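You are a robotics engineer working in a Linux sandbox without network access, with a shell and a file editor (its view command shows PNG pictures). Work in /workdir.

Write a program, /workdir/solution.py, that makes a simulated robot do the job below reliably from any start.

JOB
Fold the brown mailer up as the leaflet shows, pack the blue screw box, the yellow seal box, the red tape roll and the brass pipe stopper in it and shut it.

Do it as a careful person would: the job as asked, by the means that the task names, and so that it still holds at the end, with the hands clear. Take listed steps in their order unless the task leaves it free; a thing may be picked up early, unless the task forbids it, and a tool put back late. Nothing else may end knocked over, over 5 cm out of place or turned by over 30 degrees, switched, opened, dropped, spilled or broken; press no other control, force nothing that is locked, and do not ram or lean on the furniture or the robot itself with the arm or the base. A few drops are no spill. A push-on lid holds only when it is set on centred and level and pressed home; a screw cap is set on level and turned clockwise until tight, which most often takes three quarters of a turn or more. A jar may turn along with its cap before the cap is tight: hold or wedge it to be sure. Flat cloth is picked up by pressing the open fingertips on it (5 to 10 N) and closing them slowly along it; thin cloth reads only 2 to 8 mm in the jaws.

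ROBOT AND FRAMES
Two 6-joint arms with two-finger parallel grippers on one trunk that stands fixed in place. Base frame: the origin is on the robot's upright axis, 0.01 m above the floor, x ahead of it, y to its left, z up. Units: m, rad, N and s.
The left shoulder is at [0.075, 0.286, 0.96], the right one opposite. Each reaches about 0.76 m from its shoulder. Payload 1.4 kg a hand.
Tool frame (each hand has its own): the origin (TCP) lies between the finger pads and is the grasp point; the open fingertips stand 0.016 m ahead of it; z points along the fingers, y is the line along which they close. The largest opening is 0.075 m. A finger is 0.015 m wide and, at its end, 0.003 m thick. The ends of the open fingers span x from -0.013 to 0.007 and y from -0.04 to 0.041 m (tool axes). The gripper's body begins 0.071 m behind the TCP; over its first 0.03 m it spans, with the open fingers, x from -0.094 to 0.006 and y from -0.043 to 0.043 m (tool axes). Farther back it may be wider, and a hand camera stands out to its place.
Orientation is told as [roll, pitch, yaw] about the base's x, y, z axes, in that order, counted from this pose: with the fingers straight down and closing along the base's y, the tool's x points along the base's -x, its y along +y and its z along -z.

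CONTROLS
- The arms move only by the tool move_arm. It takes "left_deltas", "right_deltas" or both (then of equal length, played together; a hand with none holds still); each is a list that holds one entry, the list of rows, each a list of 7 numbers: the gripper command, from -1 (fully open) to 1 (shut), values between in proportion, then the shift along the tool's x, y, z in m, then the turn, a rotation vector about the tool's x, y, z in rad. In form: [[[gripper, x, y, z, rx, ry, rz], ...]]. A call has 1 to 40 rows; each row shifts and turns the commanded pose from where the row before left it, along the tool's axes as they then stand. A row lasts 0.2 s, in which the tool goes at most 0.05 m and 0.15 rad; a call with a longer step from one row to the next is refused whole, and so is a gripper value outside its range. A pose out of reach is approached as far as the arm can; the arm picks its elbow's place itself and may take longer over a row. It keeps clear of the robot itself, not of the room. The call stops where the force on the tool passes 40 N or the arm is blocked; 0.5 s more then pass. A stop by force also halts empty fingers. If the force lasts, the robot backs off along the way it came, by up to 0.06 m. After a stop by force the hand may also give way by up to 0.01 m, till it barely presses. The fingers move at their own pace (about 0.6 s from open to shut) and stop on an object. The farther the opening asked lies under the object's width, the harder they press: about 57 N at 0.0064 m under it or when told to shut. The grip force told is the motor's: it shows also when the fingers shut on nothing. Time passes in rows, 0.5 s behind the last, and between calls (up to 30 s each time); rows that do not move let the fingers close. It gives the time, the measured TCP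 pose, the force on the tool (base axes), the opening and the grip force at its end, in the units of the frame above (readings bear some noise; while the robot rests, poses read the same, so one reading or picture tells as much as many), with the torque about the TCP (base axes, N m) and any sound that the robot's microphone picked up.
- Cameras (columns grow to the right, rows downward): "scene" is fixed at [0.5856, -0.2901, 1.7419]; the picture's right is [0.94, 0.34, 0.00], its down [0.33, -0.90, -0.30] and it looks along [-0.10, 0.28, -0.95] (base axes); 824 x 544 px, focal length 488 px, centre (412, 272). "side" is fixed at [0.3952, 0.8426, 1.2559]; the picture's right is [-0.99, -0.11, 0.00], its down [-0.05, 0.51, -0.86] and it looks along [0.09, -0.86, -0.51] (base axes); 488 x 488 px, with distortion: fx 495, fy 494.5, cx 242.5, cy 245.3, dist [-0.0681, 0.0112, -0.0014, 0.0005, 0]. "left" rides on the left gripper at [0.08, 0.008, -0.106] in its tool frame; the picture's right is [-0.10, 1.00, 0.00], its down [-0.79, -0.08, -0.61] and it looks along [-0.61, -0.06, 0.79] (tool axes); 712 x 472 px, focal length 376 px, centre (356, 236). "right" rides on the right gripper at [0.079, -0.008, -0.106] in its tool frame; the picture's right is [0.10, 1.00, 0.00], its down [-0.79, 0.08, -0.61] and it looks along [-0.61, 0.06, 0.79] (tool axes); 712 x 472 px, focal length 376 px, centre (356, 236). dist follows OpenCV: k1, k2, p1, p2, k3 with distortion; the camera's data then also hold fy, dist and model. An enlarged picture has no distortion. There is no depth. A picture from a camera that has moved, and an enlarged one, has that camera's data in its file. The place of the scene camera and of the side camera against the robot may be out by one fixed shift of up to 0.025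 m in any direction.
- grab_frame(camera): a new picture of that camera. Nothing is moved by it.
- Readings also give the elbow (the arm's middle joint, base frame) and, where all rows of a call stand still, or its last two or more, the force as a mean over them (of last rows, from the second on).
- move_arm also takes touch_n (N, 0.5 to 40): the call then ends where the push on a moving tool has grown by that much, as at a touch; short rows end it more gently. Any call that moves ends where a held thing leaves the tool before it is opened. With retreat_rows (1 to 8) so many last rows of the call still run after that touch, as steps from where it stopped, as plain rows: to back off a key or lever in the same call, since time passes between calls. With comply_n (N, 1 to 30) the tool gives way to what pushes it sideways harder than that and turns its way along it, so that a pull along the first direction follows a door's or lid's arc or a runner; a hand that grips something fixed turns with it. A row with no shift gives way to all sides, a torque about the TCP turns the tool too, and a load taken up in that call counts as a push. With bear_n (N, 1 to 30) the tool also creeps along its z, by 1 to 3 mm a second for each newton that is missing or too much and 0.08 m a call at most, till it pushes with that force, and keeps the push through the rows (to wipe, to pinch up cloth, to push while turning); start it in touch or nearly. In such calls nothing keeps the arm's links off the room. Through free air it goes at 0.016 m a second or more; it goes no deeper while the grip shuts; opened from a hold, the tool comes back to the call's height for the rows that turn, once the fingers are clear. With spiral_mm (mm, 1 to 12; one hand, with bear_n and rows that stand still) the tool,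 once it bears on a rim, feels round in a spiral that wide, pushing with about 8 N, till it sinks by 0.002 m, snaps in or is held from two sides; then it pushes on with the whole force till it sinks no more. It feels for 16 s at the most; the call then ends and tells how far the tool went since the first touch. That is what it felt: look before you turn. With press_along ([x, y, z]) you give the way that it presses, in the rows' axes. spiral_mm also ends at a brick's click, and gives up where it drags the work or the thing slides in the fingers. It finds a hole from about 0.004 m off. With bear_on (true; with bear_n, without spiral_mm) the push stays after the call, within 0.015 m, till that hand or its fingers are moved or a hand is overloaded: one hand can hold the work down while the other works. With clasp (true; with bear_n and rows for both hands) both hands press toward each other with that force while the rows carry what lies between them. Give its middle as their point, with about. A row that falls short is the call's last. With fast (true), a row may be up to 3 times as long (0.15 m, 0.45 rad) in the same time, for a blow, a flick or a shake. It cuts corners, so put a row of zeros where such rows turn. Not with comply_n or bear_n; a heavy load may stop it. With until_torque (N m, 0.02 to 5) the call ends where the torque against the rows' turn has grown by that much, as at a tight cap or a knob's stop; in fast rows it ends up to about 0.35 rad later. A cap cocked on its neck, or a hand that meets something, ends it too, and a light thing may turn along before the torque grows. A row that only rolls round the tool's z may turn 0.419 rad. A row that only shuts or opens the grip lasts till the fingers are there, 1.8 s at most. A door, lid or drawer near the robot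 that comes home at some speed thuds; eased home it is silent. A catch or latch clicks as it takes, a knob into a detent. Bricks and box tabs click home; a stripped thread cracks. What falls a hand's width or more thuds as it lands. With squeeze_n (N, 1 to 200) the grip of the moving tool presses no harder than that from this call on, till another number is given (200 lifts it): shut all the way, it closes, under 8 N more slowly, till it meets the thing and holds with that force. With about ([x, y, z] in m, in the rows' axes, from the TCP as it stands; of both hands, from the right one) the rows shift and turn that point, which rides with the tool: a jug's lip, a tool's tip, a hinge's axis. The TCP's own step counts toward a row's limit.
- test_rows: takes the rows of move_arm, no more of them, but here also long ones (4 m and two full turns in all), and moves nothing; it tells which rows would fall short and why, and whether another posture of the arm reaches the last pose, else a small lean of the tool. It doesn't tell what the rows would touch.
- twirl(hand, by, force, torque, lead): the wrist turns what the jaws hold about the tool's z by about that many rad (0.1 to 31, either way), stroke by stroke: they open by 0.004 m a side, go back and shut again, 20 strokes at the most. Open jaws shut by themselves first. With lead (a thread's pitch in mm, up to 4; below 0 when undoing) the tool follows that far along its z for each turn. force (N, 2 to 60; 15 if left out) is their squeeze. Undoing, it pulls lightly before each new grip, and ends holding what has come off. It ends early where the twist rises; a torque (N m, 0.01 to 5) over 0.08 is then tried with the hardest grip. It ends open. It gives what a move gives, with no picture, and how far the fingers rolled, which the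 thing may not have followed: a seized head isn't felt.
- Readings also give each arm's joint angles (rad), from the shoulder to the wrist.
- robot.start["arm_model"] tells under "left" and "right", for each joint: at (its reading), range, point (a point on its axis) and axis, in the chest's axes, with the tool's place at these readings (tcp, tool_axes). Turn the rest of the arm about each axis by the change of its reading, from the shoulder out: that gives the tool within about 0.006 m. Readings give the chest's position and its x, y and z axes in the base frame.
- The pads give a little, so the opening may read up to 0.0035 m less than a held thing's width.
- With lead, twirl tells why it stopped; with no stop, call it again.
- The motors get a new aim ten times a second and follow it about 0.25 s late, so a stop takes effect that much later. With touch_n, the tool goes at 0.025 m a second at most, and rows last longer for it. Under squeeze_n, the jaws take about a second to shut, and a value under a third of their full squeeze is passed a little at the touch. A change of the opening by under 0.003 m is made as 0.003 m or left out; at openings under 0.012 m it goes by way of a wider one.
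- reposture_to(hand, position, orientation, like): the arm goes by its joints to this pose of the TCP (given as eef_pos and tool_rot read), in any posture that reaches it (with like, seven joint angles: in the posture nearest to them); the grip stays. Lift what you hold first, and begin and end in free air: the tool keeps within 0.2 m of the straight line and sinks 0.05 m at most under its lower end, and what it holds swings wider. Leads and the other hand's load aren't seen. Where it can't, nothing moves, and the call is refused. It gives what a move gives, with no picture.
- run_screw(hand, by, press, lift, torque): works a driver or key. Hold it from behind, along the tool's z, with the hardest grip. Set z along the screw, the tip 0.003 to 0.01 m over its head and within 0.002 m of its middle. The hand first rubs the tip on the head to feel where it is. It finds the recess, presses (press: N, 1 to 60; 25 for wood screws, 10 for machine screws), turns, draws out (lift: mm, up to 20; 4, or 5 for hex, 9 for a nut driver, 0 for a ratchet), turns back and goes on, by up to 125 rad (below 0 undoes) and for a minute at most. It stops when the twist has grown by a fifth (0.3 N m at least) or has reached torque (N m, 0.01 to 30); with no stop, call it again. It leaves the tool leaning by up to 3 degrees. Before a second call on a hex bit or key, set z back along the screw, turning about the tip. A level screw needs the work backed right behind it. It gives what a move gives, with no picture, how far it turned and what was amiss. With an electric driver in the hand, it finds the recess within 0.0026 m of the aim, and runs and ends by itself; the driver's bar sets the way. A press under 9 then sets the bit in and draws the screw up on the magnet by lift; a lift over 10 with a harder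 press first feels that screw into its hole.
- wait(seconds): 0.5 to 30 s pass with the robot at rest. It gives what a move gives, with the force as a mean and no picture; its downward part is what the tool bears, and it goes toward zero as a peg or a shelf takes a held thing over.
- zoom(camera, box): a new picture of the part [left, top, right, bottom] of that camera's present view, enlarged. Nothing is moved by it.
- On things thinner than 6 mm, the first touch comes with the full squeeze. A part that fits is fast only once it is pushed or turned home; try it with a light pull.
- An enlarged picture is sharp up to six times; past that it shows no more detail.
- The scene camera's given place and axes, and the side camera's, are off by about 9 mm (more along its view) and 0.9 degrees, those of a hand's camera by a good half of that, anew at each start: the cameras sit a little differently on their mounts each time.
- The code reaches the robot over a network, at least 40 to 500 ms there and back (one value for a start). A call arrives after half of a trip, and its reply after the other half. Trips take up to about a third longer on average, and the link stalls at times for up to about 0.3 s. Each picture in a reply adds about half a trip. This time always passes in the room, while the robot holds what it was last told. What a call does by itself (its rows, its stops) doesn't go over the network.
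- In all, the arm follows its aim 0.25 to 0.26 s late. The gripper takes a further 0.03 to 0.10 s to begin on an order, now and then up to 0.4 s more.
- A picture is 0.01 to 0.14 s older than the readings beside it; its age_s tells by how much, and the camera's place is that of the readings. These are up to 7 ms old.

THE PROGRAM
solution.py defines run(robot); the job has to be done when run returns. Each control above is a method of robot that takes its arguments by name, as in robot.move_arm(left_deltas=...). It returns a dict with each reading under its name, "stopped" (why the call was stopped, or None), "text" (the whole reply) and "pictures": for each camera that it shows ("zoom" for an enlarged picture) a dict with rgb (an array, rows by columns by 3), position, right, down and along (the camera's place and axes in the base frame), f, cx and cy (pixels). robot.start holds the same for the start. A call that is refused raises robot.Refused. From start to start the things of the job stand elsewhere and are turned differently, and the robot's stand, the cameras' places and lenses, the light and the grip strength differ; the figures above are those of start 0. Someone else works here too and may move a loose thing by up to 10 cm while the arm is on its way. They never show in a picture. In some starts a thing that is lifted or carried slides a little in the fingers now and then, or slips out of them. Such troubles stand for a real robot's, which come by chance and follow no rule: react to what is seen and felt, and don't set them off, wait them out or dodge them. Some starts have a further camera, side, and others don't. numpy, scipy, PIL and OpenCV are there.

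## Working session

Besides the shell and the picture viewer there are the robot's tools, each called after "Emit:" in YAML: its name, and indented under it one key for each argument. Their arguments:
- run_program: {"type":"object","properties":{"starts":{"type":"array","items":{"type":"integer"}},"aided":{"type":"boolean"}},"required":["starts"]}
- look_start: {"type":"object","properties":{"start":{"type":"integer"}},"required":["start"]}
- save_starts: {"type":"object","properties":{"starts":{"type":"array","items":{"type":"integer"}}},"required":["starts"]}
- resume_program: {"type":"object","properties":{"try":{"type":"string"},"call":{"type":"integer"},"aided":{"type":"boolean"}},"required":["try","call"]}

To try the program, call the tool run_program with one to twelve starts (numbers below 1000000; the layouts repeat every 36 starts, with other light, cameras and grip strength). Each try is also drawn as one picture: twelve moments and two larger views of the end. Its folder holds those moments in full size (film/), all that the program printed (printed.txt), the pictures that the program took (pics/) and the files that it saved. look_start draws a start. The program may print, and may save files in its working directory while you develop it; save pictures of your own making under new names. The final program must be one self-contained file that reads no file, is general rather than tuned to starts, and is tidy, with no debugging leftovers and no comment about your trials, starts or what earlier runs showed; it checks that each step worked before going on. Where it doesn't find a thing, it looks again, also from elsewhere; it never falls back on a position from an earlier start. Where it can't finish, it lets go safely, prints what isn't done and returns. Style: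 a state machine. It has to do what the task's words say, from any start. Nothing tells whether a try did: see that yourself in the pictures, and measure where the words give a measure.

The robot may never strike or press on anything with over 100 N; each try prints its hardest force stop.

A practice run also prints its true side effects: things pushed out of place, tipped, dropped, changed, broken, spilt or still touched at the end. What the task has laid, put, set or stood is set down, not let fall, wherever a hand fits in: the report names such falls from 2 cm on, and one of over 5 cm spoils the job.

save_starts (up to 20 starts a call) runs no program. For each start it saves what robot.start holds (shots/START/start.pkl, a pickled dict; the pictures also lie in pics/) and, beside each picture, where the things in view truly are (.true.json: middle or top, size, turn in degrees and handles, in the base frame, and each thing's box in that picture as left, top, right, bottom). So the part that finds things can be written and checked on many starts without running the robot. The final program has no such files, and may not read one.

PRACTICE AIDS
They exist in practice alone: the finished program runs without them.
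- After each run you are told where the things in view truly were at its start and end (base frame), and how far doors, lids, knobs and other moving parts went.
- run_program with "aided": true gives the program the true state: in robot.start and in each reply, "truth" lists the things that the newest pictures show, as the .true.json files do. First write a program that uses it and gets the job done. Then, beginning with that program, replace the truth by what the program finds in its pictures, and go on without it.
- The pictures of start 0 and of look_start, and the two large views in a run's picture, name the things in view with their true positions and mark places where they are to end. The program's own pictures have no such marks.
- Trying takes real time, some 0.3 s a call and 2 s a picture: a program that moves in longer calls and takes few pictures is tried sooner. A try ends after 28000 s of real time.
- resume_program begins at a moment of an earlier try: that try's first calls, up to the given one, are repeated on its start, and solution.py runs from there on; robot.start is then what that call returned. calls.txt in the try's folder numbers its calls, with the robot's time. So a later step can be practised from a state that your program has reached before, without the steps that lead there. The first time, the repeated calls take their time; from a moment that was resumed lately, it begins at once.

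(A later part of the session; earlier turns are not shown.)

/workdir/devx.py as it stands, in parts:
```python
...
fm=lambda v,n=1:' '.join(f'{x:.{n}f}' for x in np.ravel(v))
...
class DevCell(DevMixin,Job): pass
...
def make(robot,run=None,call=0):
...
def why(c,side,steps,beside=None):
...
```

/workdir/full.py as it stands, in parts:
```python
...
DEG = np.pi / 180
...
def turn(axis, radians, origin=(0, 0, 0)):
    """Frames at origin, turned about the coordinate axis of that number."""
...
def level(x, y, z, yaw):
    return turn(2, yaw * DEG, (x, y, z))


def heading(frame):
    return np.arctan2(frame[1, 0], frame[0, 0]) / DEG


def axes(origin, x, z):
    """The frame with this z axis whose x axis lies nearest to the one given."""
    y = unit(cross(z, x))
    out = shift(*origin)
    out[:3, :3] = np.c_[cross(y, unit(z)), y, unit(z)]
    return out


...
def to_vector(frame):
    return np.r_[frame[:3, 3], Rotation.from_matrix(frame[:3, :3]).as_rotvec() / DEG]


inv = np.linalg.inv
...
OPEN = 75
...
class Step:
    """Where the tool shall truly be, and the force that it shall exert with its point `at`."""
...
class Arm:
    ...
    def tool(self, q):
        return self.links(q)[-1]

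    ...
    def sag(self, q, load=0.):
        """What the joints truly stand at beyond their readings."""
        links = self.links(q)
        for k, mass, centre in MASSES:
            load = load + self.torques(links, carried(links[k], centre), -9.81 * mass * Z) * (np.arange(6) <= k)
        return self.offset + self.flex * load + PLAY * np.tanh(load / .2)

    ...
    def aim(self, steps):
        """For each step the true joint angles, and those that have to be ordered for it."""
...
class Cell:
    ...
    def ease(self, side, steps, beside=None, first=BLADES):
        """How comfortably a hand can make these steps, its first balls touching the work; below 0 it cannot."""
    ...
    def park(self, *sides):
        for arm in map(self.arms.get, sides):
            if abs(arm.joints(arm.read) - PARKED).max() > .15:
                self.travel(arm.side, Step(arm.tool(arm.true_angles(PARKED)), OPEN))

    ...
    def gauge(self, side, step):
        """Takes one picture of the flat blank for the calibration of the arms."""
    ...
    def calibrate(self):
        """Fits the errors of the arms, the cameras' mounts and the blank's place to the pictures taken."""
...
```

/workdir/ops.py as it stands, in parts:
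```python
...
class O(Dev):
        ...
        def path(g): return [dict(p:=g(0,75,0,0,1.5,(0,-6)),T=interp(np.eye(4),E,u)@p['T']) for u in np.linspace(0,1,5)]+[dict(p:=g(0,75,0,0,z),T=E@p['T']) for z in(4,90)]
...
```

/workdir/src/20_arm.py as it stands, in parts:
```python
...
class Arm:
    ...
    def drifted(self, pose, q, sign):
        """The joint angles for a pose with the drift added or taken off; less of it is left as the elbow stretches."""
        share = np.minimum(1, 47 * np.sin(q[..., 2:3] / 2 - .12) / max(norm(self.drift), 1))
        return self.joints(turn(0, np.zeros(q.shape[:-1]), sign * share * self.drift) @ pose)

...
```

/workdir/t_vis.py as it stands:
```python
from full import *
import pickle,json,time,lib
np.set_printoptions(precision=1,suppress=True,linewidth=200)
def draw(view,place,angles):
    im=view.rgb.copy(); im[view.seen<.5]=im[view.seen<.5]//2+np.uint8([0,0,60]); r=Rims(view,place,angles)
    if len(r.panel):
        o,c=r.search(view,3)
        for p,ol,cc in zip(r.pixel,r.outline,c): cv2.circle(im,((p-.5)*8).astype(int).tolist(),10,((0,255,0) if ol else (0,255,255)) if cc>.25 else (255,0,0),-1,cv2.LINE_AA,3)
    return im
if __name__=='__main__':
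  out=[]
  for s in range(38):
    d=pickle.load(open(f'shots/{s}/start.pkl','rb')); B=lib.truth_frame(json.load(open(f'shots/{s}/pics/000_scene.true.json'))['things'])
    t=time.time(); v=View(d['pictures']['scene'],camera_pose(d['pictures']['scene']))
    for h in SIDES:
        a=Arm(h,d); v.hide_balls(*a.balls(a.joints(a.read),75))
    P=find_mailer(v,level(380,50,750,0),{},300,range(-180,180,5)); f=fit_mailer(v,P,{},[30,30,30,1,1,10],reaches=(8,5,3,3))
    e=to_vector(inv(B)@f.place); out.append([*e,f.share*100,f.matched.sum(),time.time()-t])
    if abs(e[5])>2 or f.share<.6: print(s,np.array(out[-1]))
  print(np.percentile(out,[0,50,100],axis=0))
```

```bash
cd /workdir; cat solution.py; cat rs; for r in 107_start57 107_start31 107_start34; do grep -m1 '== .* lift_edges' runs/$r/log.txt; done; sed -n 60,140p devx.py
```

```text
import sys; sys.path.insert(0,'/workdir')
from devx import *
def run(robot):
    c=make(robot,'107/35',102); c.verbose=0
    c.calibrate=None; del c.calibrate
    DevCell.calibrate=lambda s:None
    a=c.arms['left']; c.park('right'); n0=len(c.shots)
    away=(c.place[:3,3]-a.shoulder)*[1,1,0]; print(norm(away))
    for x,z,pitches in ((-20,70,(-40,-20,0,15)),(80,70,(30,15,5,-5,-20,-35)),(160,70,(-20,-5,5,15,30)),(160,140,(15,0,-15)),(60,140,(-15,0,15))):
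        for p in pitches:
            s=Step(level(*c.place[:3,3],heading(axes(X,away,Z)))@turn(1,p*DEG,(x,0,z))@turn(1,np.pi),OPEN)
            if c.ease('left',[s])>.03: c.gauge('left',s)
    for i,s in enumerate(c.shots):
        if s[0]=='left':
            M=a.tool(s[1]+a.sag(s[1])); T=c.place@s[2]@inv(a.mount); F=level(0,0,0,heading(axes(X,away,Z)))[:3,:3]
            print(i>=n0,'q',fm(s[1]/DEG,0),'| p',fm(90-(s[1][1:4].sum()/DEG-90),0),'| err',fm((T[:3,3]-M[:3,3])@F),'| rot',fm(M[:3,:3]@to_vector(inv(M)@T)[3:]@F))
    pickle.dump(c.shots,open('shots.pkl','wb'))
#!/bin/sh
# rs RUN CALL STATE [maxfails] [last] [extra code]
cat > /workdir/solution.py <<F
import sys; sys.path.insert(0,'/workdir')
from devx import *
def run(robot):
    c=make(robot,'$1',$2); ${6:-pass}
    go(c,'$3',${4:-1},'$5')
F
cd /workdir; python3 build.py
== 101 lift_edges
== 101 lift_edges
== 100 lift_edges
            if pace>40 and (norm(e[:3])>4 or norm(e[3:])>1.2): s.p(f'  c{s.n} travel err',fm(e))
    def move(s,paths,**k):
        try: super().move(paths,**k)
        except Setback as e:
            if 'cannot' in str(e):
                for h,st in paths.items(): q=s.arms[h].aim(st)[1]; s.p('  lee',fm(s.arms[h].leeway(q),2),'room',fm(s.room(h,s.arms[h].aim(st),st[0].width,None)),'q',fm(q[-1]/DEG,0))
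            raise
    def tell(s,j,note=''):
        a=j.arm; s.p(f' c{s.n} {note} in',fm(j.tip(-1)),'out',fm(j.tip(1)[::2]),f'a{j.tilt():.1f} w{a.width:.1f} F',fm(a.force@j.frame[:3,:3],0))
class DevCell(DevMixin,Job): pass
def rundir(run):
    import glob
    if run=='-': return sorted(glob.glob('/workdir/runs/*'))[-1]
    n,_,k=str(run).partition('/'); return glob.glob(f'/workdir/runs/{int(n):03d}_start{k or "*"}')[0]
class Shim:
    def __init__(s,robot,start): s._r=robot; s.start=start
    def __getattr__(s,k): return getattr(s._r,k)
def make(robot,run=None,call=0):
    if run is None:
        c=DevCell(robot); c.setup(); pickle.dump({k:v for k,v in robot.start.items()},open('start.pkl','wb')); return c
    import glob,shutil
    d=rundir(run); shutil.copy(d+'/start.pkl','start.pkl')
    c=DevCell(Shim(robot,pickle.load(open('start.pkl','rb')))); st={k:v for k,v in pickle.load(open(d+'/st.pkl','rb')).items() if k<=call}
    c.__dict__.update(pickle.loads(st[call])); c.setup(call,st)
    if hasattr(type(robot),'dry'): robot.attach(c); c.dry=True
    return c

_move=Jaws.move
def _told(j,steps,**k):
    import inspect
    f=inspect.stack()[1]
    try: _move(j,steps,**k)
    finally:
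        if getattr(j.cell,'verbose',1) and (not j.cell.dry or 'v' in sys.argv): j.cell.tell(j,f.function)
Jaws.move=_told

def why(c,side,steps,beside=None):
    a=c.arms[side]; q,o=a.aim(steps); b=np.r_[a.undrifted(np.array([s.pose for s in steps]))-a.offset,o]; wd=max(s.width for s in steps); out=[]
    for qq,s in zip(q,steps):
        ce,r=a.balls(qq,s.width); fr=c.place@panel_frames({**c.angles,**s.angles})
        d=box_distance((ce-fr[:,None,:3,3])@fr[:,:3,:3],*BOUNDS)-r; d=np.r_[d,[ce[:,2]-c.place[2,3]-r]]; d[:,:BLADES]=99
        i,k=np.unravel_index(d.argmin(),d.shape); out.append((d.min(),f'{d.min():.0f}:{short((NAMES+["T"])[i])}/{k}'))
    L=np.c_[b-a.low,a.high-b,b[:,2]-.5]; i,k=np.unravel_index(L.argmin(),L.shape)
    return f'lee {L.min():.2f}(J{k%6+1}{"-+s"[k//6]}@{i%len(steps)}{"o"*(i//len(steps))}) trunk {c.room(side,(q,o),wd,None):.0f} oth {c.room(side,(q,o),wd,beside):.0f} clut {(c.clutter(a.balls(q,wd)[0])-r).min():.0f} card {min(out)[1]}@{np.argmin([o[0] for o in out])} q {fm(q[[0,-1],1:]/DEG,0)}'

def _do(c,f,*a): c.p('==',c.n,f.__name__,*[x for x in a if isinstance(x,str)]); return f(*a)
DevMixin.do=_do
np.set_printoptions(precision=1,suppress=True)
DevMixin.why=why
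full.fm=fm
_opt=Hands.options
def _options(s,frames,steps,*a,**k):
    o=_opt(s,frames,steps,*a,**k)
    if 'o' in sys.argv:
        for j in o[:8]: s.p('   opt',j.side,j.flip,j.pitch,fm(j.local[:3,3],0),why(s,j.side,steps(j),k.get('beside')))
    return o
DevCell.options=_options

class Halt(Exception): pass
def _failed(c):
    import traceback
    c.p('   at',*[x.name for x in traceback.extract_tb(sys.exc_info()[2])][1:]); c.fails=getattr(c,'fails',0)+1
    c.see('failed',(0,0,30),200)
    if c.fails>=getattr(c,'maxfails',99): raise Halt
DevMixin.failed=_failed
def go(c,state,maxfails=1,last=None):
    c.fails=0; c.maxfails=maxfails
    if last: setattr(DevCell,last,lambda c:None)
    try: c.work(getattr(c,state))
    except Halt: pass
```

```bash
cd /workdir && cat > solution.py <<'E'
import sys; sys.path.insert(0,'/workdir')
from devx import *
def run(robot):
    c=make(robot,'107/57',101); c.verbose=0
    old=c.place; c.calibrate(); c.height=c.place[2,3]
    DevCell.calibrate=lambda s:None
    a=c.arms['left']; c.park('right'); n0=len(c.shots)
    away=(c.place[:3,3]-a.shoulder)*[1,1,0]
    S=[Step(level(*c.place[:3,3],heading(axes(X,away,Z)))@turn(1,p*DEG,(x,0,110))@turn(1,np.pi),OPEN) for x in range(-60,260,1) for p in (14,)]
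    Q=a.aim(S)[1]
    for e in (90,78,70,63,56,50,44,38,33):
        s=S[abs(Q[:,2]/DEG-e).argmin()]
        if c.ease('left',[s])>.02: c.gauge('left',s)
        else: print('no',e,why(c,'left',[s]))
    F=level(0,0,0,heading(axes(X,away,Z)))[:3,:3]; print('drift',a.drift@F)
    for i,s in enumerate(c.shots):
        if s[0]=='left' and i>=n0:
            M=a.tool(s[1]+a.sag(s[1])); T=c.place@s[2]@inv(a.mount)
            print('q',fm(s[1]/DEG,0),'| c',fm((T[:3,3]-M[:3,3])@F),'| rot',fm(M[:3,:3]@to_vector(inv(M)@T)[3:]@F))
    pickle.dump(c.shots,open('shots.pkl','wb'))
E
```

```text
(no output)
```

Emit:
resume_program:
  try: "107_start57"
  call: 101
  aided: true

```text
start 57: the program ran to its end; ended at 306 s after 12 calls; force stops 0; side effects: none; picture: runs/114_start57/film.png
truly, at the start (base frame, m): brown mailer middle [0.389, 0.072, 0.759], turned -29.0 degrees; blue screw box middle [0.659, -0.21, 0.77], turned -169.0 degrees; brown mailer inside top [0.39, 0.076, 0.761], turned -29.0 degrees; yellow seal box middle [0.727, -0.259, 0.77], turned -169.0 degrees; red tape roll middle [0.714, -0.138, 0.77], turned -173.0 degrees; brass pipe stopper middle [0.64, -0.139, 0.772], turned -173.0 degrees; brown mailer left front ear middle [0.245, 0.053, 0.759], turned to -0.0 degrees (shut 90.0, open 0.0); brown mailer left outer wall middle [0.279, 0.134, 0.759], turned to -0.0 degrees (shut 90.0, open 0.0); brown mailer left wall top middle [0.248, 0.152, 0.759], turned to 0.0 degrees (shut 90.0, open 0.0); brown mailer front wall middle [0.345, -0.005, 0.759], turned to 0.0 degrees (shut 90.0, open 0.0); brown mailer left inner wall middle [0.217, 0.169, 0.759], turned to 0.0 degrees (shut 90.0, open 0.0); brown mailer left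 back ear middle [0.331, 0.205, 0.759], turned to 0.0 degrees (shut 90.0, open 0.0); brown mailer right front ear middle [0.446, -0.06, 0.759], turned to -0.0 degrees (shut 90.0, open 0.0); brown mailer back wall middle [0.432, 0.15, 0.759], turned to -0.0 degrees (shut 90.0, open 0.0); brown mailer left lid wing middle [0.383, 0.278, 0.759], turned to 0.0 degrees (shut 90.0, open 0.0); brown mailer right outer wall middle [0.498, 0.01, 0.759], turned to -0.0 degrees (shut 90.0, open 0.0)
truly, at the end (base frame, m): brown mailer middle [0.386, 0.08, 0.759], turned -52.0 degrees; blue screw box middle [0.659, -0.21, 0.77], turned -169.0 degrees; brown mailer inside top [0.39, 0.083, 0.761], turned -52.0 degrees; yellow seal box middle [0.727, -0.259, 0.77], turned -169.0 degrees; red tape roll middle [0.714, -0.138, 0.77], turned -173.0 degrees; brass pipe stopper middle [0.64, -0.139, 0.772], turned -173.0 degrees; brown mailer back wall middle [0.457, 0.135, 0.759], turned to -0.0 degrees (shut 90.0, open 0.0); brown mailer front wall middle [0.317, 0.026, 0.759], turned to 0.0 degrees (shut 90.0, open 0.0); brown mailer right outer wall middle [0.464, -0.019, 0.759], turned to 0.0 degrees (shut 90.0, open 0.0); brown mailer right back ear middle [0.526, 0.044, 0.759], turned to 0.0 degrees (shut 90.0, open 0.0); brown mailer left outer wall middle [0.309, 0.18, 0.759], turned to -0.0 degrees (shut 90.0, open 0.0); brown mailer right front ear middle [0.388, -0.064, 0.759], turned to 0.0 degrees (shut 90.0, open 0.0); brown mailer left back ear middle [0.385, 0.225, 0.759], turned to 0.1 degrees (shut 90.0, open 0.0); brown mailer right wall top middle [0.486, -0.047, 0.759], turned to -0.0 degrees (shut 90.0, open 0.0); brown mailer left front ear middle [0.247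, 0.117, 0.759], turned to 0.0 degrees (shut 90.0, open 0.0); brown mailer left wall top middle [0.287, 0.208, 0.759], turned to 0.2 degrees (shut 90.0, open 0.0)
truly, parts that move: brown mailer left front ear turns from 90 (shut) to 0 (open) degrees: -0 at the start, -0 to -0 on the way, 0 at the end; brown mailer left outer wall turns from 90 (shut) to 0 (open) degrees: -0 at the start, -0 to -0 on the way, -0 at the end; brown mailer left wall top turns from 90 (shut) to 0 (open) degrees: 0 at the start, 0 to 0.2 on the way, 0.2 at the end; brown mailer front wall turns from 90 (shut) to 0 (open) degrees: 0 at the start, 0 to 0 on the way, 0 at the end; brown mailer left inner wall turns from 90 (shut) to 0 (open) degrees: 0 at the start, 0 to 0 on the way, 0 at the end; brown mailer left back ear turns from 90 (shut) to 0 (open) degrees: 0 at the start, 0 to 0.1 on the way, 0.1 at the end; brown mailer right front ear turns from 90 (shut) to 0 (open) degrees: -0 at the start, -0 to -0 on the way, 0 at the end; brown mailer back wall turns from 90 (shut) to 0 (open) degrees: -0 at the start, -0.1 to -0 on the way, -0 at the end
no 44 lee 0.01(J4+@0o) trunk 48 oth 48 clut 189 card 99:b/0@0 q 65 34 95 90 0 65 34 95 90 0
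no 38 lee -0.04(J4+@0o) trunk 40 oth 40 clut 186 card 99:b/0@0 q 68 28 98 90 0 68 28 98 90 0
no 33 lee -0.07(J4+@0o) trunk 35 oth 35 clut 185 card 99:b/0@0 q 70 24 100 90 0 70 24 100 90 0
drift [14.9  5.6 -0. ]
q 35 37 85 69 90 5 | c 13.9 4.6 -0.5 | rot 0.1 0.0 0.2
q 35 40 79 72 90 5 | c 14.1 4.5 -0.0 | rot 0.1 -0.1 0.3
q 35 45 71 75 90 5 | c 13.6 4.7 -0.1 | rot 0.1 -0.1 0.2
q 35 49 64 78 90 5 | c 13.2 5.1 0.4 | rot 0.0 -0.1 0.2
q 35 53 57 81 90 5 | c 13.1 4.9 0.0 | rot -0.1 -0.1 0.2
q 35 56 51 83 90 5 | c 11.5 5.1 -0.6 | rot -0.1 0.0 0.3
```

```bash
cd /workdir && sed -i "s/47 \* np.sin(q/45 * np.sin(q/" src/20_arm.py && ./fr 4 && cp -r src src_v14 && cat src/70_folding.py && (time SEED=5 OMP_NUM_THREADS=1 python3 plan36.py "range(36)" > /tmp/p36.txt 2>&1 &) ; sleep 1
```

```text
# ---------------------------------------------------------------- folding

CREASED = 78    # a wall that has been held at this angle stays half way up
UPRIGHT = 89    # a back wall that is turned farther pinches the side wall
WALL = 9.8      # thickness of a finished side wall


class Folder(Hands):
    """The ways in which one hand, or both, work the card."""

    def lift(self, name):
        """Stands on the parent with one finger, catches the flap's edge with the other and tips it up."""
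        top, press, squeeze = (48, 20, 10) if 'ear' in name else (41, 23, 14) if 'inner' in name else (48, 23, 18)
        length, top = span(name), top - max(0, self.angles.get(name, 0)) * .8
        width = min(OPEN, length + 16)
        inner, flat = (length - width) * .58, -CARD / width / DEG
        jaws = self.choose(grips(name), lambda jaws: [jaws(0, OPEN, -1, inner, HOVER)] + [
            jaws(tilt, length, -1, 0, FACE, (0, -press)) for tilt in (0, top)], pitches=range(-30, 31, 10))
        self.travel(jaws.side, jaws(0, OPEN, -1, inner, HOVER))
        if not self.recognise(self.view(jaws.side)) or norm(jaws.tip(-1)[:2] - (inner, 0)) > 25:
            raise Setback('the blank is not where it was')
        tilt = flat - .8
        jaws.land(tilt, width, -1, inner)
        for _ in range(3):
            jaws.move([jaws(tilt, width, -1, inner, FACE, (0, -press))], pace=8)
            jaws.trim[2] -= np.clip((jaws.force()[2] + press) / STIFFNESS, -3, 3)
            if abs(jaws.tilt() - flat) < .8:
                break
            tilt -= np.clip(jaws.tilt() - flat, -1, 1)
        jaws.move([jaws(tilt + more, length - inner, -1, inner, FACE, (0, -press), length + 2)
                   for more in (0, 0, .3, .6)], squeeze=squeeze)
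        width = jaws.arm.width
        jaws.move([jaws(top * part, width + (length - 3 - width) * part, -1, inner + (width - length) * part,
                        FACE + part, (-.2 * squeeze * sin(top * part), -press), 0)
                   for part in np.r_[-.02, np.linspace(.02, 1, 12)]], squeeze=squeeze)
        self.dwell()
        width, inner, rest = jaws.arm.width, jaws.tip(-1)[0] - 1, rest_after(top) - 4
        if width > length - 12:
            back = [jaws(top + (rest - top) * part, width + (length + 3 - width) * part, -1, inner, FACE + 1,
                         (0, -press + (press - 3) * part)) for part in np.linspace(0, 1, 5)]
            back += [jaws(rest, length + 6, -1, inner - 1, 4), jaws(rest / 2, OPEN, -1, inner - 7, 10)]
        else:
            back = [jaws(jaws.tilt(), width, -1, inner, 20)]
        jaws.move(back + [jaws(0, OPEN, -1, -10, HOVER + 10)])
        self.recognise(self.view(jaws.side), {name: range(0, 90, 4)})

    def pinching(self, jaws, name, tilt, depth=20, spare=9):
        """The steps that straddle a raised flap, and those that close on it, which turns it to 90 + tilt."""
        length, start = span(name), self.angles[name]
        depth = min(depth, (length * sin(start) - 1 - spare * abs(sin(tilt))) / cos(tilt))

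        def closing(angle, push, more=None, deep=depth):
            width = min(OPEN, depth * np.tan((90 + tilt - angle) * DEG) + CARD)
            return jaws(tilt, width, 1, length * cos(angle) + deep * sin(tilt) + FACE,
                        length * sin(angle) - deep * cos(tilt), (0, -push),
                        min(OPEN, width + more) if more else 0).folding({name: angle})
        return ([closing(start, 0, 2 * spare + 10, -20), closing(start, 0, 2 * spare)],
                [closing(start, 0)] * 3 + [closing(start + (90 + tilt - start) * part ** 1.5, 3)
                                           for part in np.linspace(.2, 1, 8)])

    def pinch(self, jaws, name, tilt):
        """Takes a raised flap by its faces; gives the grip's distance from the crease."""
        straddle, close = self.pinching(jaws, name, tilt)
        self.travel(jaws.side, straddle[0])
        jaws.move(straddle[1:])
        close = [step.moved(shift(z=np.clip(jaws.arm.force[2] / 5 - 1, 0, 3))) for step in close]     # off the table
        jaws.move(close, squeeze=25)
        jaws.move(close[-1:] * 2)
        jaws.expect(slack=9)
        return jaws.tip()[2] / cos(tilt) - 5 * abs(sin(jaws.pitch))

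    def bend(self, name, turned, top):
        """Pinches a raised flap whose parent lies on the table, turns it so far and pushes it on to top with one finger."""
        def pushing(jaws, radius, angle, tilt, width, share=1):
            along, back = np.array([cos(angle), sin(angle)]), np.array([sin(angle), -cos(angle)])
            force = -(back + .8 * sin(angle) * along) * share * moment(name, angle) / radius
            return jaws(tilt, width, 1, *radius * along + FACE * back, force).folding({name: angle})

        def onward(jaws, radius):
            return ([jaws.on_flap(angle, radius, 5).folding({name: angle}) for angle in np.linspace(90 + tilt, turned, 10)]
                    + [pushing(jaws, radius, *part)
                       for part in np.linspace((turned, turned - 98, 13), (top, 8, 30), 12 * (top > turned))])

        def back(jaws, radius):
            if top > turned:
                return [*(pushing(jaws, radius, *part) for part in np.linspace((top, 8, 30, 1), (90, 8, 45, 0), 7)),
                        jaws(0, OPEN, 0, 0, span(name) + 25)]
            return [jaws.on_flap(angle, radius + out, 0, grip).folding({name: angle}) for angle, out, grip in (
                (top - 20, 0, 0), (top - 40, 0, 0), (98, 0, 0), (90, 0, 30), (90, 0, 60), (90, 45, OPEN))]

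        def steps(jaws):
            return self.pinching(jaws, name, tilt)[0] + onward(jaws, span(name) - 18)[::3] + back(jaws, span(name) - 18)[-1:]
        tilt = max(-20, self.angles[name] - 90)
        jaws = self.choose(grips(name), steps, pitches=range(-42, 43, 7))
        radius = self.pinch(jaws, name, tilt)
        jaws.move(onward(jaws, radius), pace=8)
        self.dwell()
        self.see('bent')
        jaws.move(back(jaws, radius), pace=8)
        self.angles[name] = 88
        self.recognise(self.view(jaws.side), {name: range(16, 112, 4)})

    def swing_ear(self, side):
        """Takes an ear of the standing front wall from above, turns it about its crease and leaves the wall upright."""
        name, down, top, rest = f'{side} front ear', SIGN[side], 160, 94

        def at(jaws, angle, wall, height=38, grip=0):
            step = jaws.on_flap(angle, 33, 0, grip, down * (23.5 - height)).folding({name: angle})
            return self.along(step, name, {'front wall': wall})

        def steps(jaws):
            first = self.angles[name]
            start = max(22, first)
            return [*(jaws(start - 90, CARD, 0, 34 * cos(first), 34 * sin(first), grip=50, y=down * (23.5 - height))
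                      for height in (90, 38)),
                    *[at(jaws, start, 88)] * 3, *(at(jaws, angle, 89) for angle in np.linspace(start, top, 8)),
                    *(at(jaws, angle, 90.5) for angle in np.linspace(top, rest, 5)[1:]),
                    *[at(jaws, rest, 90.5, grip=30)] * 2, at(jaws, rest, 86, 90, OPEN)]
        jaws = self.choose([crease(name, self.angles)], steps, self.presser, pitches=down * np.arange(60, 121, 10))
        self.press(*jaws.partners)
        self.take(jaws, steps(jaws)[:5])
        jaws.move(steps(jaws)[5:13])
        self.dwell()
        self.see('swung')
        jaws.expect()
        jaws.move(steps(jaws)[13:])
        self.angles.update({name: rest, 'front wall': 87})
        self.recognise(self.view(jaws.side), {name: range(40, 104, 4)})
        self.withdraw(other(jaws.side))

    def by_ear(self, jaws, angle, grip=0, push=0):
        """The step with the fingers on an ear of the back wall while that stands at this angle."""
        step = jaws(0, CARD, 0, 0, 21, grip=grip, y=11)
        return replace(self.along(step.folding({'back wall': 0}), 'back wall', {'back wall': angle}), force=-push * Z)

    def over_ear(self, jaws, angle):
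        return self.by_ear(replace(jaws, pitch=15 - angle), angle).back(55, 60)

    def take_back(self, sides, top, after, partner):
        """Takes the back wall by an ear; gives the hand, and the steps that turn the wall up to top and those after that.

        A hand that holds the wall for a partner has to stay steep, above the front ear.
        """
        def steps(jaws):
            return [self.over_ear(jaws, start), *(self.by_ear(jaws, start, grip) for grip in (44, 44, 0, 0, 0)),
                    *(self.by_ear(jaws, angle, 0, 8) for angle in np.linspace(start, top, 8)), *after(jaws)]
        start = self.angles.get('back wall', 0)
        jaws = self.choose([shift(*PANELS[f'{side} back ear'].pivot) for side in sides], steps, partner,
                           sides=sides, pitches=range(-51, -42 if partner else -26, 4))
        path = steps(jaws)
        self.travel(jaws.side, path[0])
        jaws.move(path[1:2])
        jaws.move([step.moved(jaws.lag(path[1])) for step in path[1:6]])
        jaws.expect()
        self.see('ear', (-60, 60, 30), 90)
        return jaws, path[6:]

    def crease_back(self):
        """Bends the back wall, so that it stays part way up; the open fingers then calm the base, or the lid tips it."""
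        def after(jaws):
            return [self.by_ear(jaws, 66, 0, 3), self.by_ear(jaws, 44), *[self.by_ear(jaws, 44, 40)] * 2,
                    *(replace(jaws, pitch=15)(0, 44, 0, 0, z, (0, -push), y=y).folding({'back wall': 45})
                      for y, z, push in ((-25, 38, 0), (-52, 30, 0), (-64, 14, 0), *[(-64, FACE, 8)] * 8, (-64, 10, 0),
                                         (-64, 85, 0)))]
        jaws, path = self.take_back(SIDES, 87, after, None)
        jaws.move(path[:8])
        self.dwell()
        self.see('creased', (-60, 60, 30), 90)
        jaws.expect()
        jaws.move(path[8:], pace=8)
        self.angles['back wall'] = 45

    def right_blank(self):
        """Presses the left side flap down, for a lid that has swung back may have tipped the blank up."""
        def steps(jaws):
            return [jaws(0, 10, 0, 0, z, (0, -push)) for z, push in ((140, 0), *[(FACE, 6)] * 8, (10, 0), (85, 0))]
        jaws = self.choose([shift(-140)], steps, pitches=range(-30, 31, 15))
        self.travel(jaws.side, steps(jaws)[0])
        jaws.move(steps(jaws)[1:], pace=6)

    def hold_back(self):
        """Holds the back wall upright with the left hand; gives the right hand's bearings for its side wall."""
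        jaws, path = self.take_back(['left'], UPRIGHT, lambda jaws: [self.by_ear(jaws, UPRIGHT, 0, 17)], self.side_hands)
        for _ in range(3):
            jaws.move(path)
            self.angles['back wall'] = UPRIGHT
            self.recognise(self.overhead(apply(self.place, (0, 50, 80)), 220), {'back wall': range(76, 101, 2)})
            if -3 < self.angles['back wall'] - UPRIGHT < 2:
                return jaws.partners
            self.angles['back wall'] = np.clip(self.angles['back wall'], UPRIGHT - 6, UPRIGHT + 6)
            path = [self.along(path[-1].folding({}), 'back wall', {'back wall': UPRIGHT})]
        raise Setback('the back wall does not come upright')

    def raised(self, jaws, angle, force):
        """The step that holds a side flap by its inner wall with its outer wall at this angle."""
        inner, outer = f'{jaws.side} inner wall', f'{jaws.side} outer wall'
        pinched = self.pinching(jaws, inner, -25)[1][-1]
        step = self.along(pinched, inner, {outer: angle, inner: np.interp(angle, (0, CREASED), (65, 12))})
        return replace(step, force=jaws.frame[:3, :3] @ [-sin(angle), 0, cos(angle)] * force)

    def raising(self, jaws):
        return (self.pinching(jaws, f'{jaws.side} inner wall', -25)[0]
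                + [self.raised(jaws, angle, 1 + angle / 45) for angle in np.linspace(13, CREASED, 6)])

    def rolling(self, jaws):
        """The steps that roll a side flap over the ears between the open fingers."""
        def folded(angle, radius, tilt):
            """The inner wall lies at this angle to the table."""
            x, z = -7 + radius * cos(angle) + FACE * sin(angle), 67 + radius * sin(angle) - FACE * cos(angle)
            return jaws(tilt, (FACE - x) / cos(tilt), -1, x, z, (-4, -4)).folding(
                {outer: 90, top: (angle - 90) / 2, inner: (angle - 90) / 2})
        outer, top, inner = (f'{jaws.side} {part}' for part in ('outer wall', 'wall top', 'inner wall'))
        return [jaws(-40, OPEN, -1, 90, 88),
                jaws(-40, OPEN, -1, 40, 93, (-2, 0)).folding({outer: 60, inner: 35}),
                jaws(-40, OPEN, -1, -8, 97, (-2, 0)).folding({outer: 80, top: 10, inner: 40}),
                jaws(-40, 60, -1, -27, 86, (-2, -2)).folding({outer: 90, top: 20, inner: 45}),
                *(folded(*stage) for stage in ((180, 24, -40), (205, 24, -40), (225, 28, -36), (240, 35, -26),
                                               (250, 42, -14), (260, 44, -7), (270, 45, -3)))]

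    def side_hands(self, holder, holding):
        """The other hand's best bearings to roll the flap on its side and, if that still lies flat, to raise it."""
        side = other(holder)
        work = [(crease(f'{side} outer wall', along=SIGN[side] * 30), self.rolling, (39, 42, 45))]
        if self.angles.get(f'{side} outer wall', 0) < 25:
            work.append((crease(f'{side} inner wall'), self.raising, (10, 20, 25, 30, 35, 40)))
        return [self.options([frame], lambda jaws: [step.folding({**step.angles, 'back wall': 90}) for step in steps(jaws)],
                             [side], SIGN[side] * np.array(pitches), beside=self.sweep(holder, holding[-1:]))[0]
                for frame, steps, pitches in work]

    def raise_side(self, jaws):
        """Takes a side flap by its inner wall and creases its outer wall, while the other hand holds the box."""
        self.pinch(jaws, f'{jaws.side} inner wall', -25)
        jaws.move(self.raising(jaws)[2:], pace=8)
        self.see('raised', (0, 0, 0), 160)
        jaws.expect()
        self.dwell()
        last = self.raised(jaws, 47, 0)
        jaws.move([self.raised(jaws, 62, 2), last] + [replace(last, width=40)] * 2 + [last.back(45, OPEN)])
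        self.angles.update({f'{jaws.side} outer wall': 45, f'{jaws.side} inner wall': 25})

    def roll(self, jaws):
        """Rolls a creased side flap over the ears and locks it."""
        side, path = jaws.side, self.rolling(jaws)
        self.travel(side, path[0])
        if self.angles[f'{side} outer wall'] < 80:
            self.heard = ''
        jaws.move(path[1:], pace=6, spin=3)
        self.see('roll', (SIGN[side] * 60, 0, 30), 130)
        self.angles.update(path[-1].angles)
        for _ in range(4):      # the tabs ride up on the base only while the fingers ease off
            if jaws.arm.width < 12.5:
                break
            jaws.move([jaws(2, jaws.arm.width + 7, 1, FACE + 2, 24)] * 2 + [jaws(-6, 9, 1, FACE, 25, (-3, 0))] * 3)
            self.see('pump', (SIGN[side] * 60, 0, 30), 130)
        self.press_tabs(jaws)
        self.angles.update(dict.fromkeys([*path[-1].angles, f'{side} front ear', f'{side} back ear', 'front wall',
                                          'back wall'], 90))

    def press_tabs(self, jaws):
        """Presses on a rolled wall with the palm, at first while the inner fingertip holds its tabs over their slots."""
        def press(width, tilt, most, clicks=np.inf):
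            jaws.move([jaws.palming(width, point, 8, part * tilt) for part in (0, 0, 1, 1)], spin=2)
            for push in (18, 24, 27, 30, 33, 36):
                jaws.move([jaws.palming(width, point, push, tilt)] * 7)
                self.see(f'press {tilt} {push} {jaws.palm()} {jaws.force()}', (SIGN[jaws.side] * 88, 0, 40), 30)
                if norm(jaws.force()) > most or self.heard.count('click') >= clicks:
                    break
            return self.heard.count('click') >= clicks
        jaws.move([jaws.palming(0, (-3.5, jaws.palm()[1], z), push) for z, push in ((76, 4), (70, 10))],
                  pace=5, spin=3, squeeze=6)
        point = jaws.palm()
        if not any(press(14, tilt, 31, clicks=2) for tilt in (10, 12, 8, 14)):
            raise Setback('the tabs did not click home')
        press(36, 5, 26)
        jaws.move([jaws.palming(36, point, 8)])

    def hold_wall(self):
        """Holds the box down by its finished right wall; gives the left hand's bearings for the other wall."""
        def steps(jaws):
            return [jaws(0, WALL, 0, CARD / 2 - WALL / 2, z, (0, -push), grip)
                    for z, push, grip in ((95, 0, 50), (35, 0, 44), *[(35, 0, 0)] * 3, (35, 15, 0))]
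        jaws = self.choose([crease('right outer wall', along=10)], steps, self.side_hands, sides=['right'], pitches=(33, 39, 45))
        self.take(jaws, steps(jaws), WALL)
        return jaws.partners

    def steadying(self, jaws):
        return [jaws.on_flap(90, *part) for part in ((95, 0, 50), (40, 0, 44), *[(40, 0, 0)] * 3, (40, 10, 0))]

    def steadier(self, side, steps):
        """The best bearing of a hand to hold the box by its front wall while the one on this side makes its steps."""
        return self.options(grips('front wall'), self.steadying, [other(side)], range(-30, 31, 10),
                            beside=self.sweep(side, steps))[:1]

    def steady(self, jaws):
        self.take(jaws, self.steadying(jaws))
        self.place = self.place @ shift(y=-jaws.tip()[0])

    def crease_tuck(self):
        """Pinches the tuck of the standing lid and bends it over, while the other hand holds the box."""
        def steps(jaws):
            parts = [(first, 85, 0, 50), (first, 32, 0, 44), *[(first, 32, 0, 0)] * 3,
                     *((angle, 32, moment('tuck', angle, first) / span('lid'), 0) for angle in np.linspace(first, top, 9)),
                     (60, 32, 1, 0), (rest, 32, 0, 0), *[(rest, 32, 0, 40)] * 2, (rest, 85, 0, 44)]
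            return [jaws.on_flap(*part).folding({'tuck': part[0]}) for part in parts]
        first, top, rest = self.angles.get('tuck', 0), 76, 43
        jaws = self.choose([crease('tuck', self.angles, along) for along in (-45, 0, 45)], steps, self.steadier,
                           pitches=(-62, -54, -46, -38, 38, 46, 54, 62))
        self.steady(*jaws.partners)
        self.take(jaws, steps(jaws)[:5])
        jaws.move(steps(jaws)[5:14])
        self.dwell()
        self.see('tuck', (0, 20, 120), 130)
        jaws.expect()
        jaws.move(steps(jaws)[14:])
        self.angles['tuck'] = rest
        self.park(jaws.side)
        self.release(other(jaws.side), 40)

    def fold_wing(self, side, last):
        """Pushes a wing of the standing lid round and clamps it against the lid, while the other hand holds the box.

        After the last wing that other hand has to reach the tuck.
        """
        name, sign, first = f'{side} wing', SIGN[side], self.angles.get(f'{side} wing', 0)

        def steps(jaws):
            return [jaws.sweeping(name, first - 50, 0, 45), jaws.sweeping(name, first - 50, 0, 12),
                    *(jaws.sweeping(name, angle) for angle in np.linspace(first, 160, 17)),
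                    *[jaws.sweeping(name, 170, grip=0)] * 3]

        def partner(side, path):
            return self.steadier(side, path) + (self.lid_hands(side, path[-1])[:1] if last else [])
        jaws = self.choose([crease(name, self.angles, -sign * 22)], lambda jaws: steps(jaws)[::3], partner, sides=[side],
                           pitches=[-sign * pitch for pitch in (42, 48, 54)], flips=[sign])
        self.steady(jaws.partners[0])
        self.travel(side, steps(jaws)[0])
        jaws.move(steps(jaws)[1:], pace=8, spin=4, squeeze=25)
        self.see('sweep', (sign * 50, 20, 90), 130)
        jaws.expect(3 * CARD)
        self.angles[name] = 172
        self.dwell()
        return jaws

    def free_wing(self, jaws):
        name = f'{jaws.side} wing'
        self.angles[name] = rest_after(self.angles[name])
        jaws.move([*(jaws.sweeping(name, angle) for angle in (160, 140, 120, 95)),
                   jaws.sweeping(name, 80, 0), jaws.sweeping(name, 80, 0, 45)], pace=8)

    def tucking(self, jaws):
        first = self.angles.get('tuck', 0)
        return [jaws.sweeping('tuck', first - 45, 0, 25), jaws.sweeping('tuck', first - 45, 0, 8),
                *(jaws.sweeping('tuck', angle, radius=34, lean=np.interp(angle, (45, 100), (0, 30)), grip=grip)
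                  for angle, grip in np.linspace((first, 25 + first / 2), (112, 52), 13))]

    def lowering(self, jaws, held):
        def at(step, lid, push):
            return replace(self.along(step.folding({'tuck': 105}), 'lid', {'lid': lid}), force=-push * Z)
        deep = apply(inv(jaws.frame) @ held.pose, jaws.arm.tip + Y * jaws.flip * held.width / 2)[0] - 3
        return [*(at(held, lid, 3) for lid in np.linspace(0, 66, 9)),
                *(at(jaws(tilt, width, 1, deep, -FACE), lid, push) for tilt, width, lid, push in (
                    (-132, held.width + 6, 66, 4), (-145, 58, 66, 4), (-160, 72, 69, 4), (-168, 72, 76, 6),
                    (-175, 72, 83, 7), (-178, 72, 87, 9)))]

    def lid_hands(self, side, clamping):
        """The bearings of the hand that shuts the lid while the one on this side clamps it."""
        return self.options([crease('tuck', self.angles, SIGN[side] * 25)],
                            lambda jaws: self.tucking(jaws)[::2] + self.lowering(jaws, self.tucking(jaws)[-1])[::2],
                            [other(side)], [-SIGN[side] * pitch for pitch in (28, 36, 44)], beside=self.sweep(side, [clamping]))

    def shut_lid(self, clamp):
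        """While one hand clamps the lid, the other folds the tuck down on a wing; then it leads the lid down by that fold."""
        jaws = clamp.partners[1]
        self.p('tuck', jaws.flip, jaws.pitch, fm(jaws.ease,2))
        path = self.tucking(jaws)
        self.travel(jaws.side, path[0])
        jaws.move(path[1:], pace=8)
        jaws.move([replace(path[-1], width=0)], squeeze=16)
        self.see('V', (0, 20, 120), 130)
        jaws.expect(42, 14)
        held = Step(jaws.arm.pose(), jaws.arm.width - 2)
        jaws.move([replace(held, force=-5 * Z)])
        self.free_wing(clamp)
        path = self.lowering(jaws, held)
        jaws.move(path[:7], pace=15, spin=8)
        lag = path[6].pose[:3, 3] - jaws.arm.pose()[:3, 3]
        self.see(f'lower {lag}', (0, 0, 90), 130)
        jaws.move([step.moved(shift(*lag)) for step in path[7:]], pace=15, spin=8)
        self.see('lower', (0, 0, 90), 130)
        self.angles.update({'lid': 88, 'tuck': 90})
        self.withdraw(jaws.side)

    def press_lid(self):
        """Presses the lid down; tells whether it has come level with the walls."""
        jaws = self.choose([shift(0, -30, span('back wall'))], self.pressing, pitches=range(-30, 31, 15))
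        self.travel(jaws.side, self.pressing(jaws)[0])
        jaws.move([jaws(0, 60, 0, 0, -1, (0, -push)) for push in (0, 14)], pace=6)
        self.dwell(10)
        home = jaws.tip()[2] < 3
        self.see(f'home {jaws.tip()} {jaws.force()}')
        self.withdraw(jaws.side)
        return home
```

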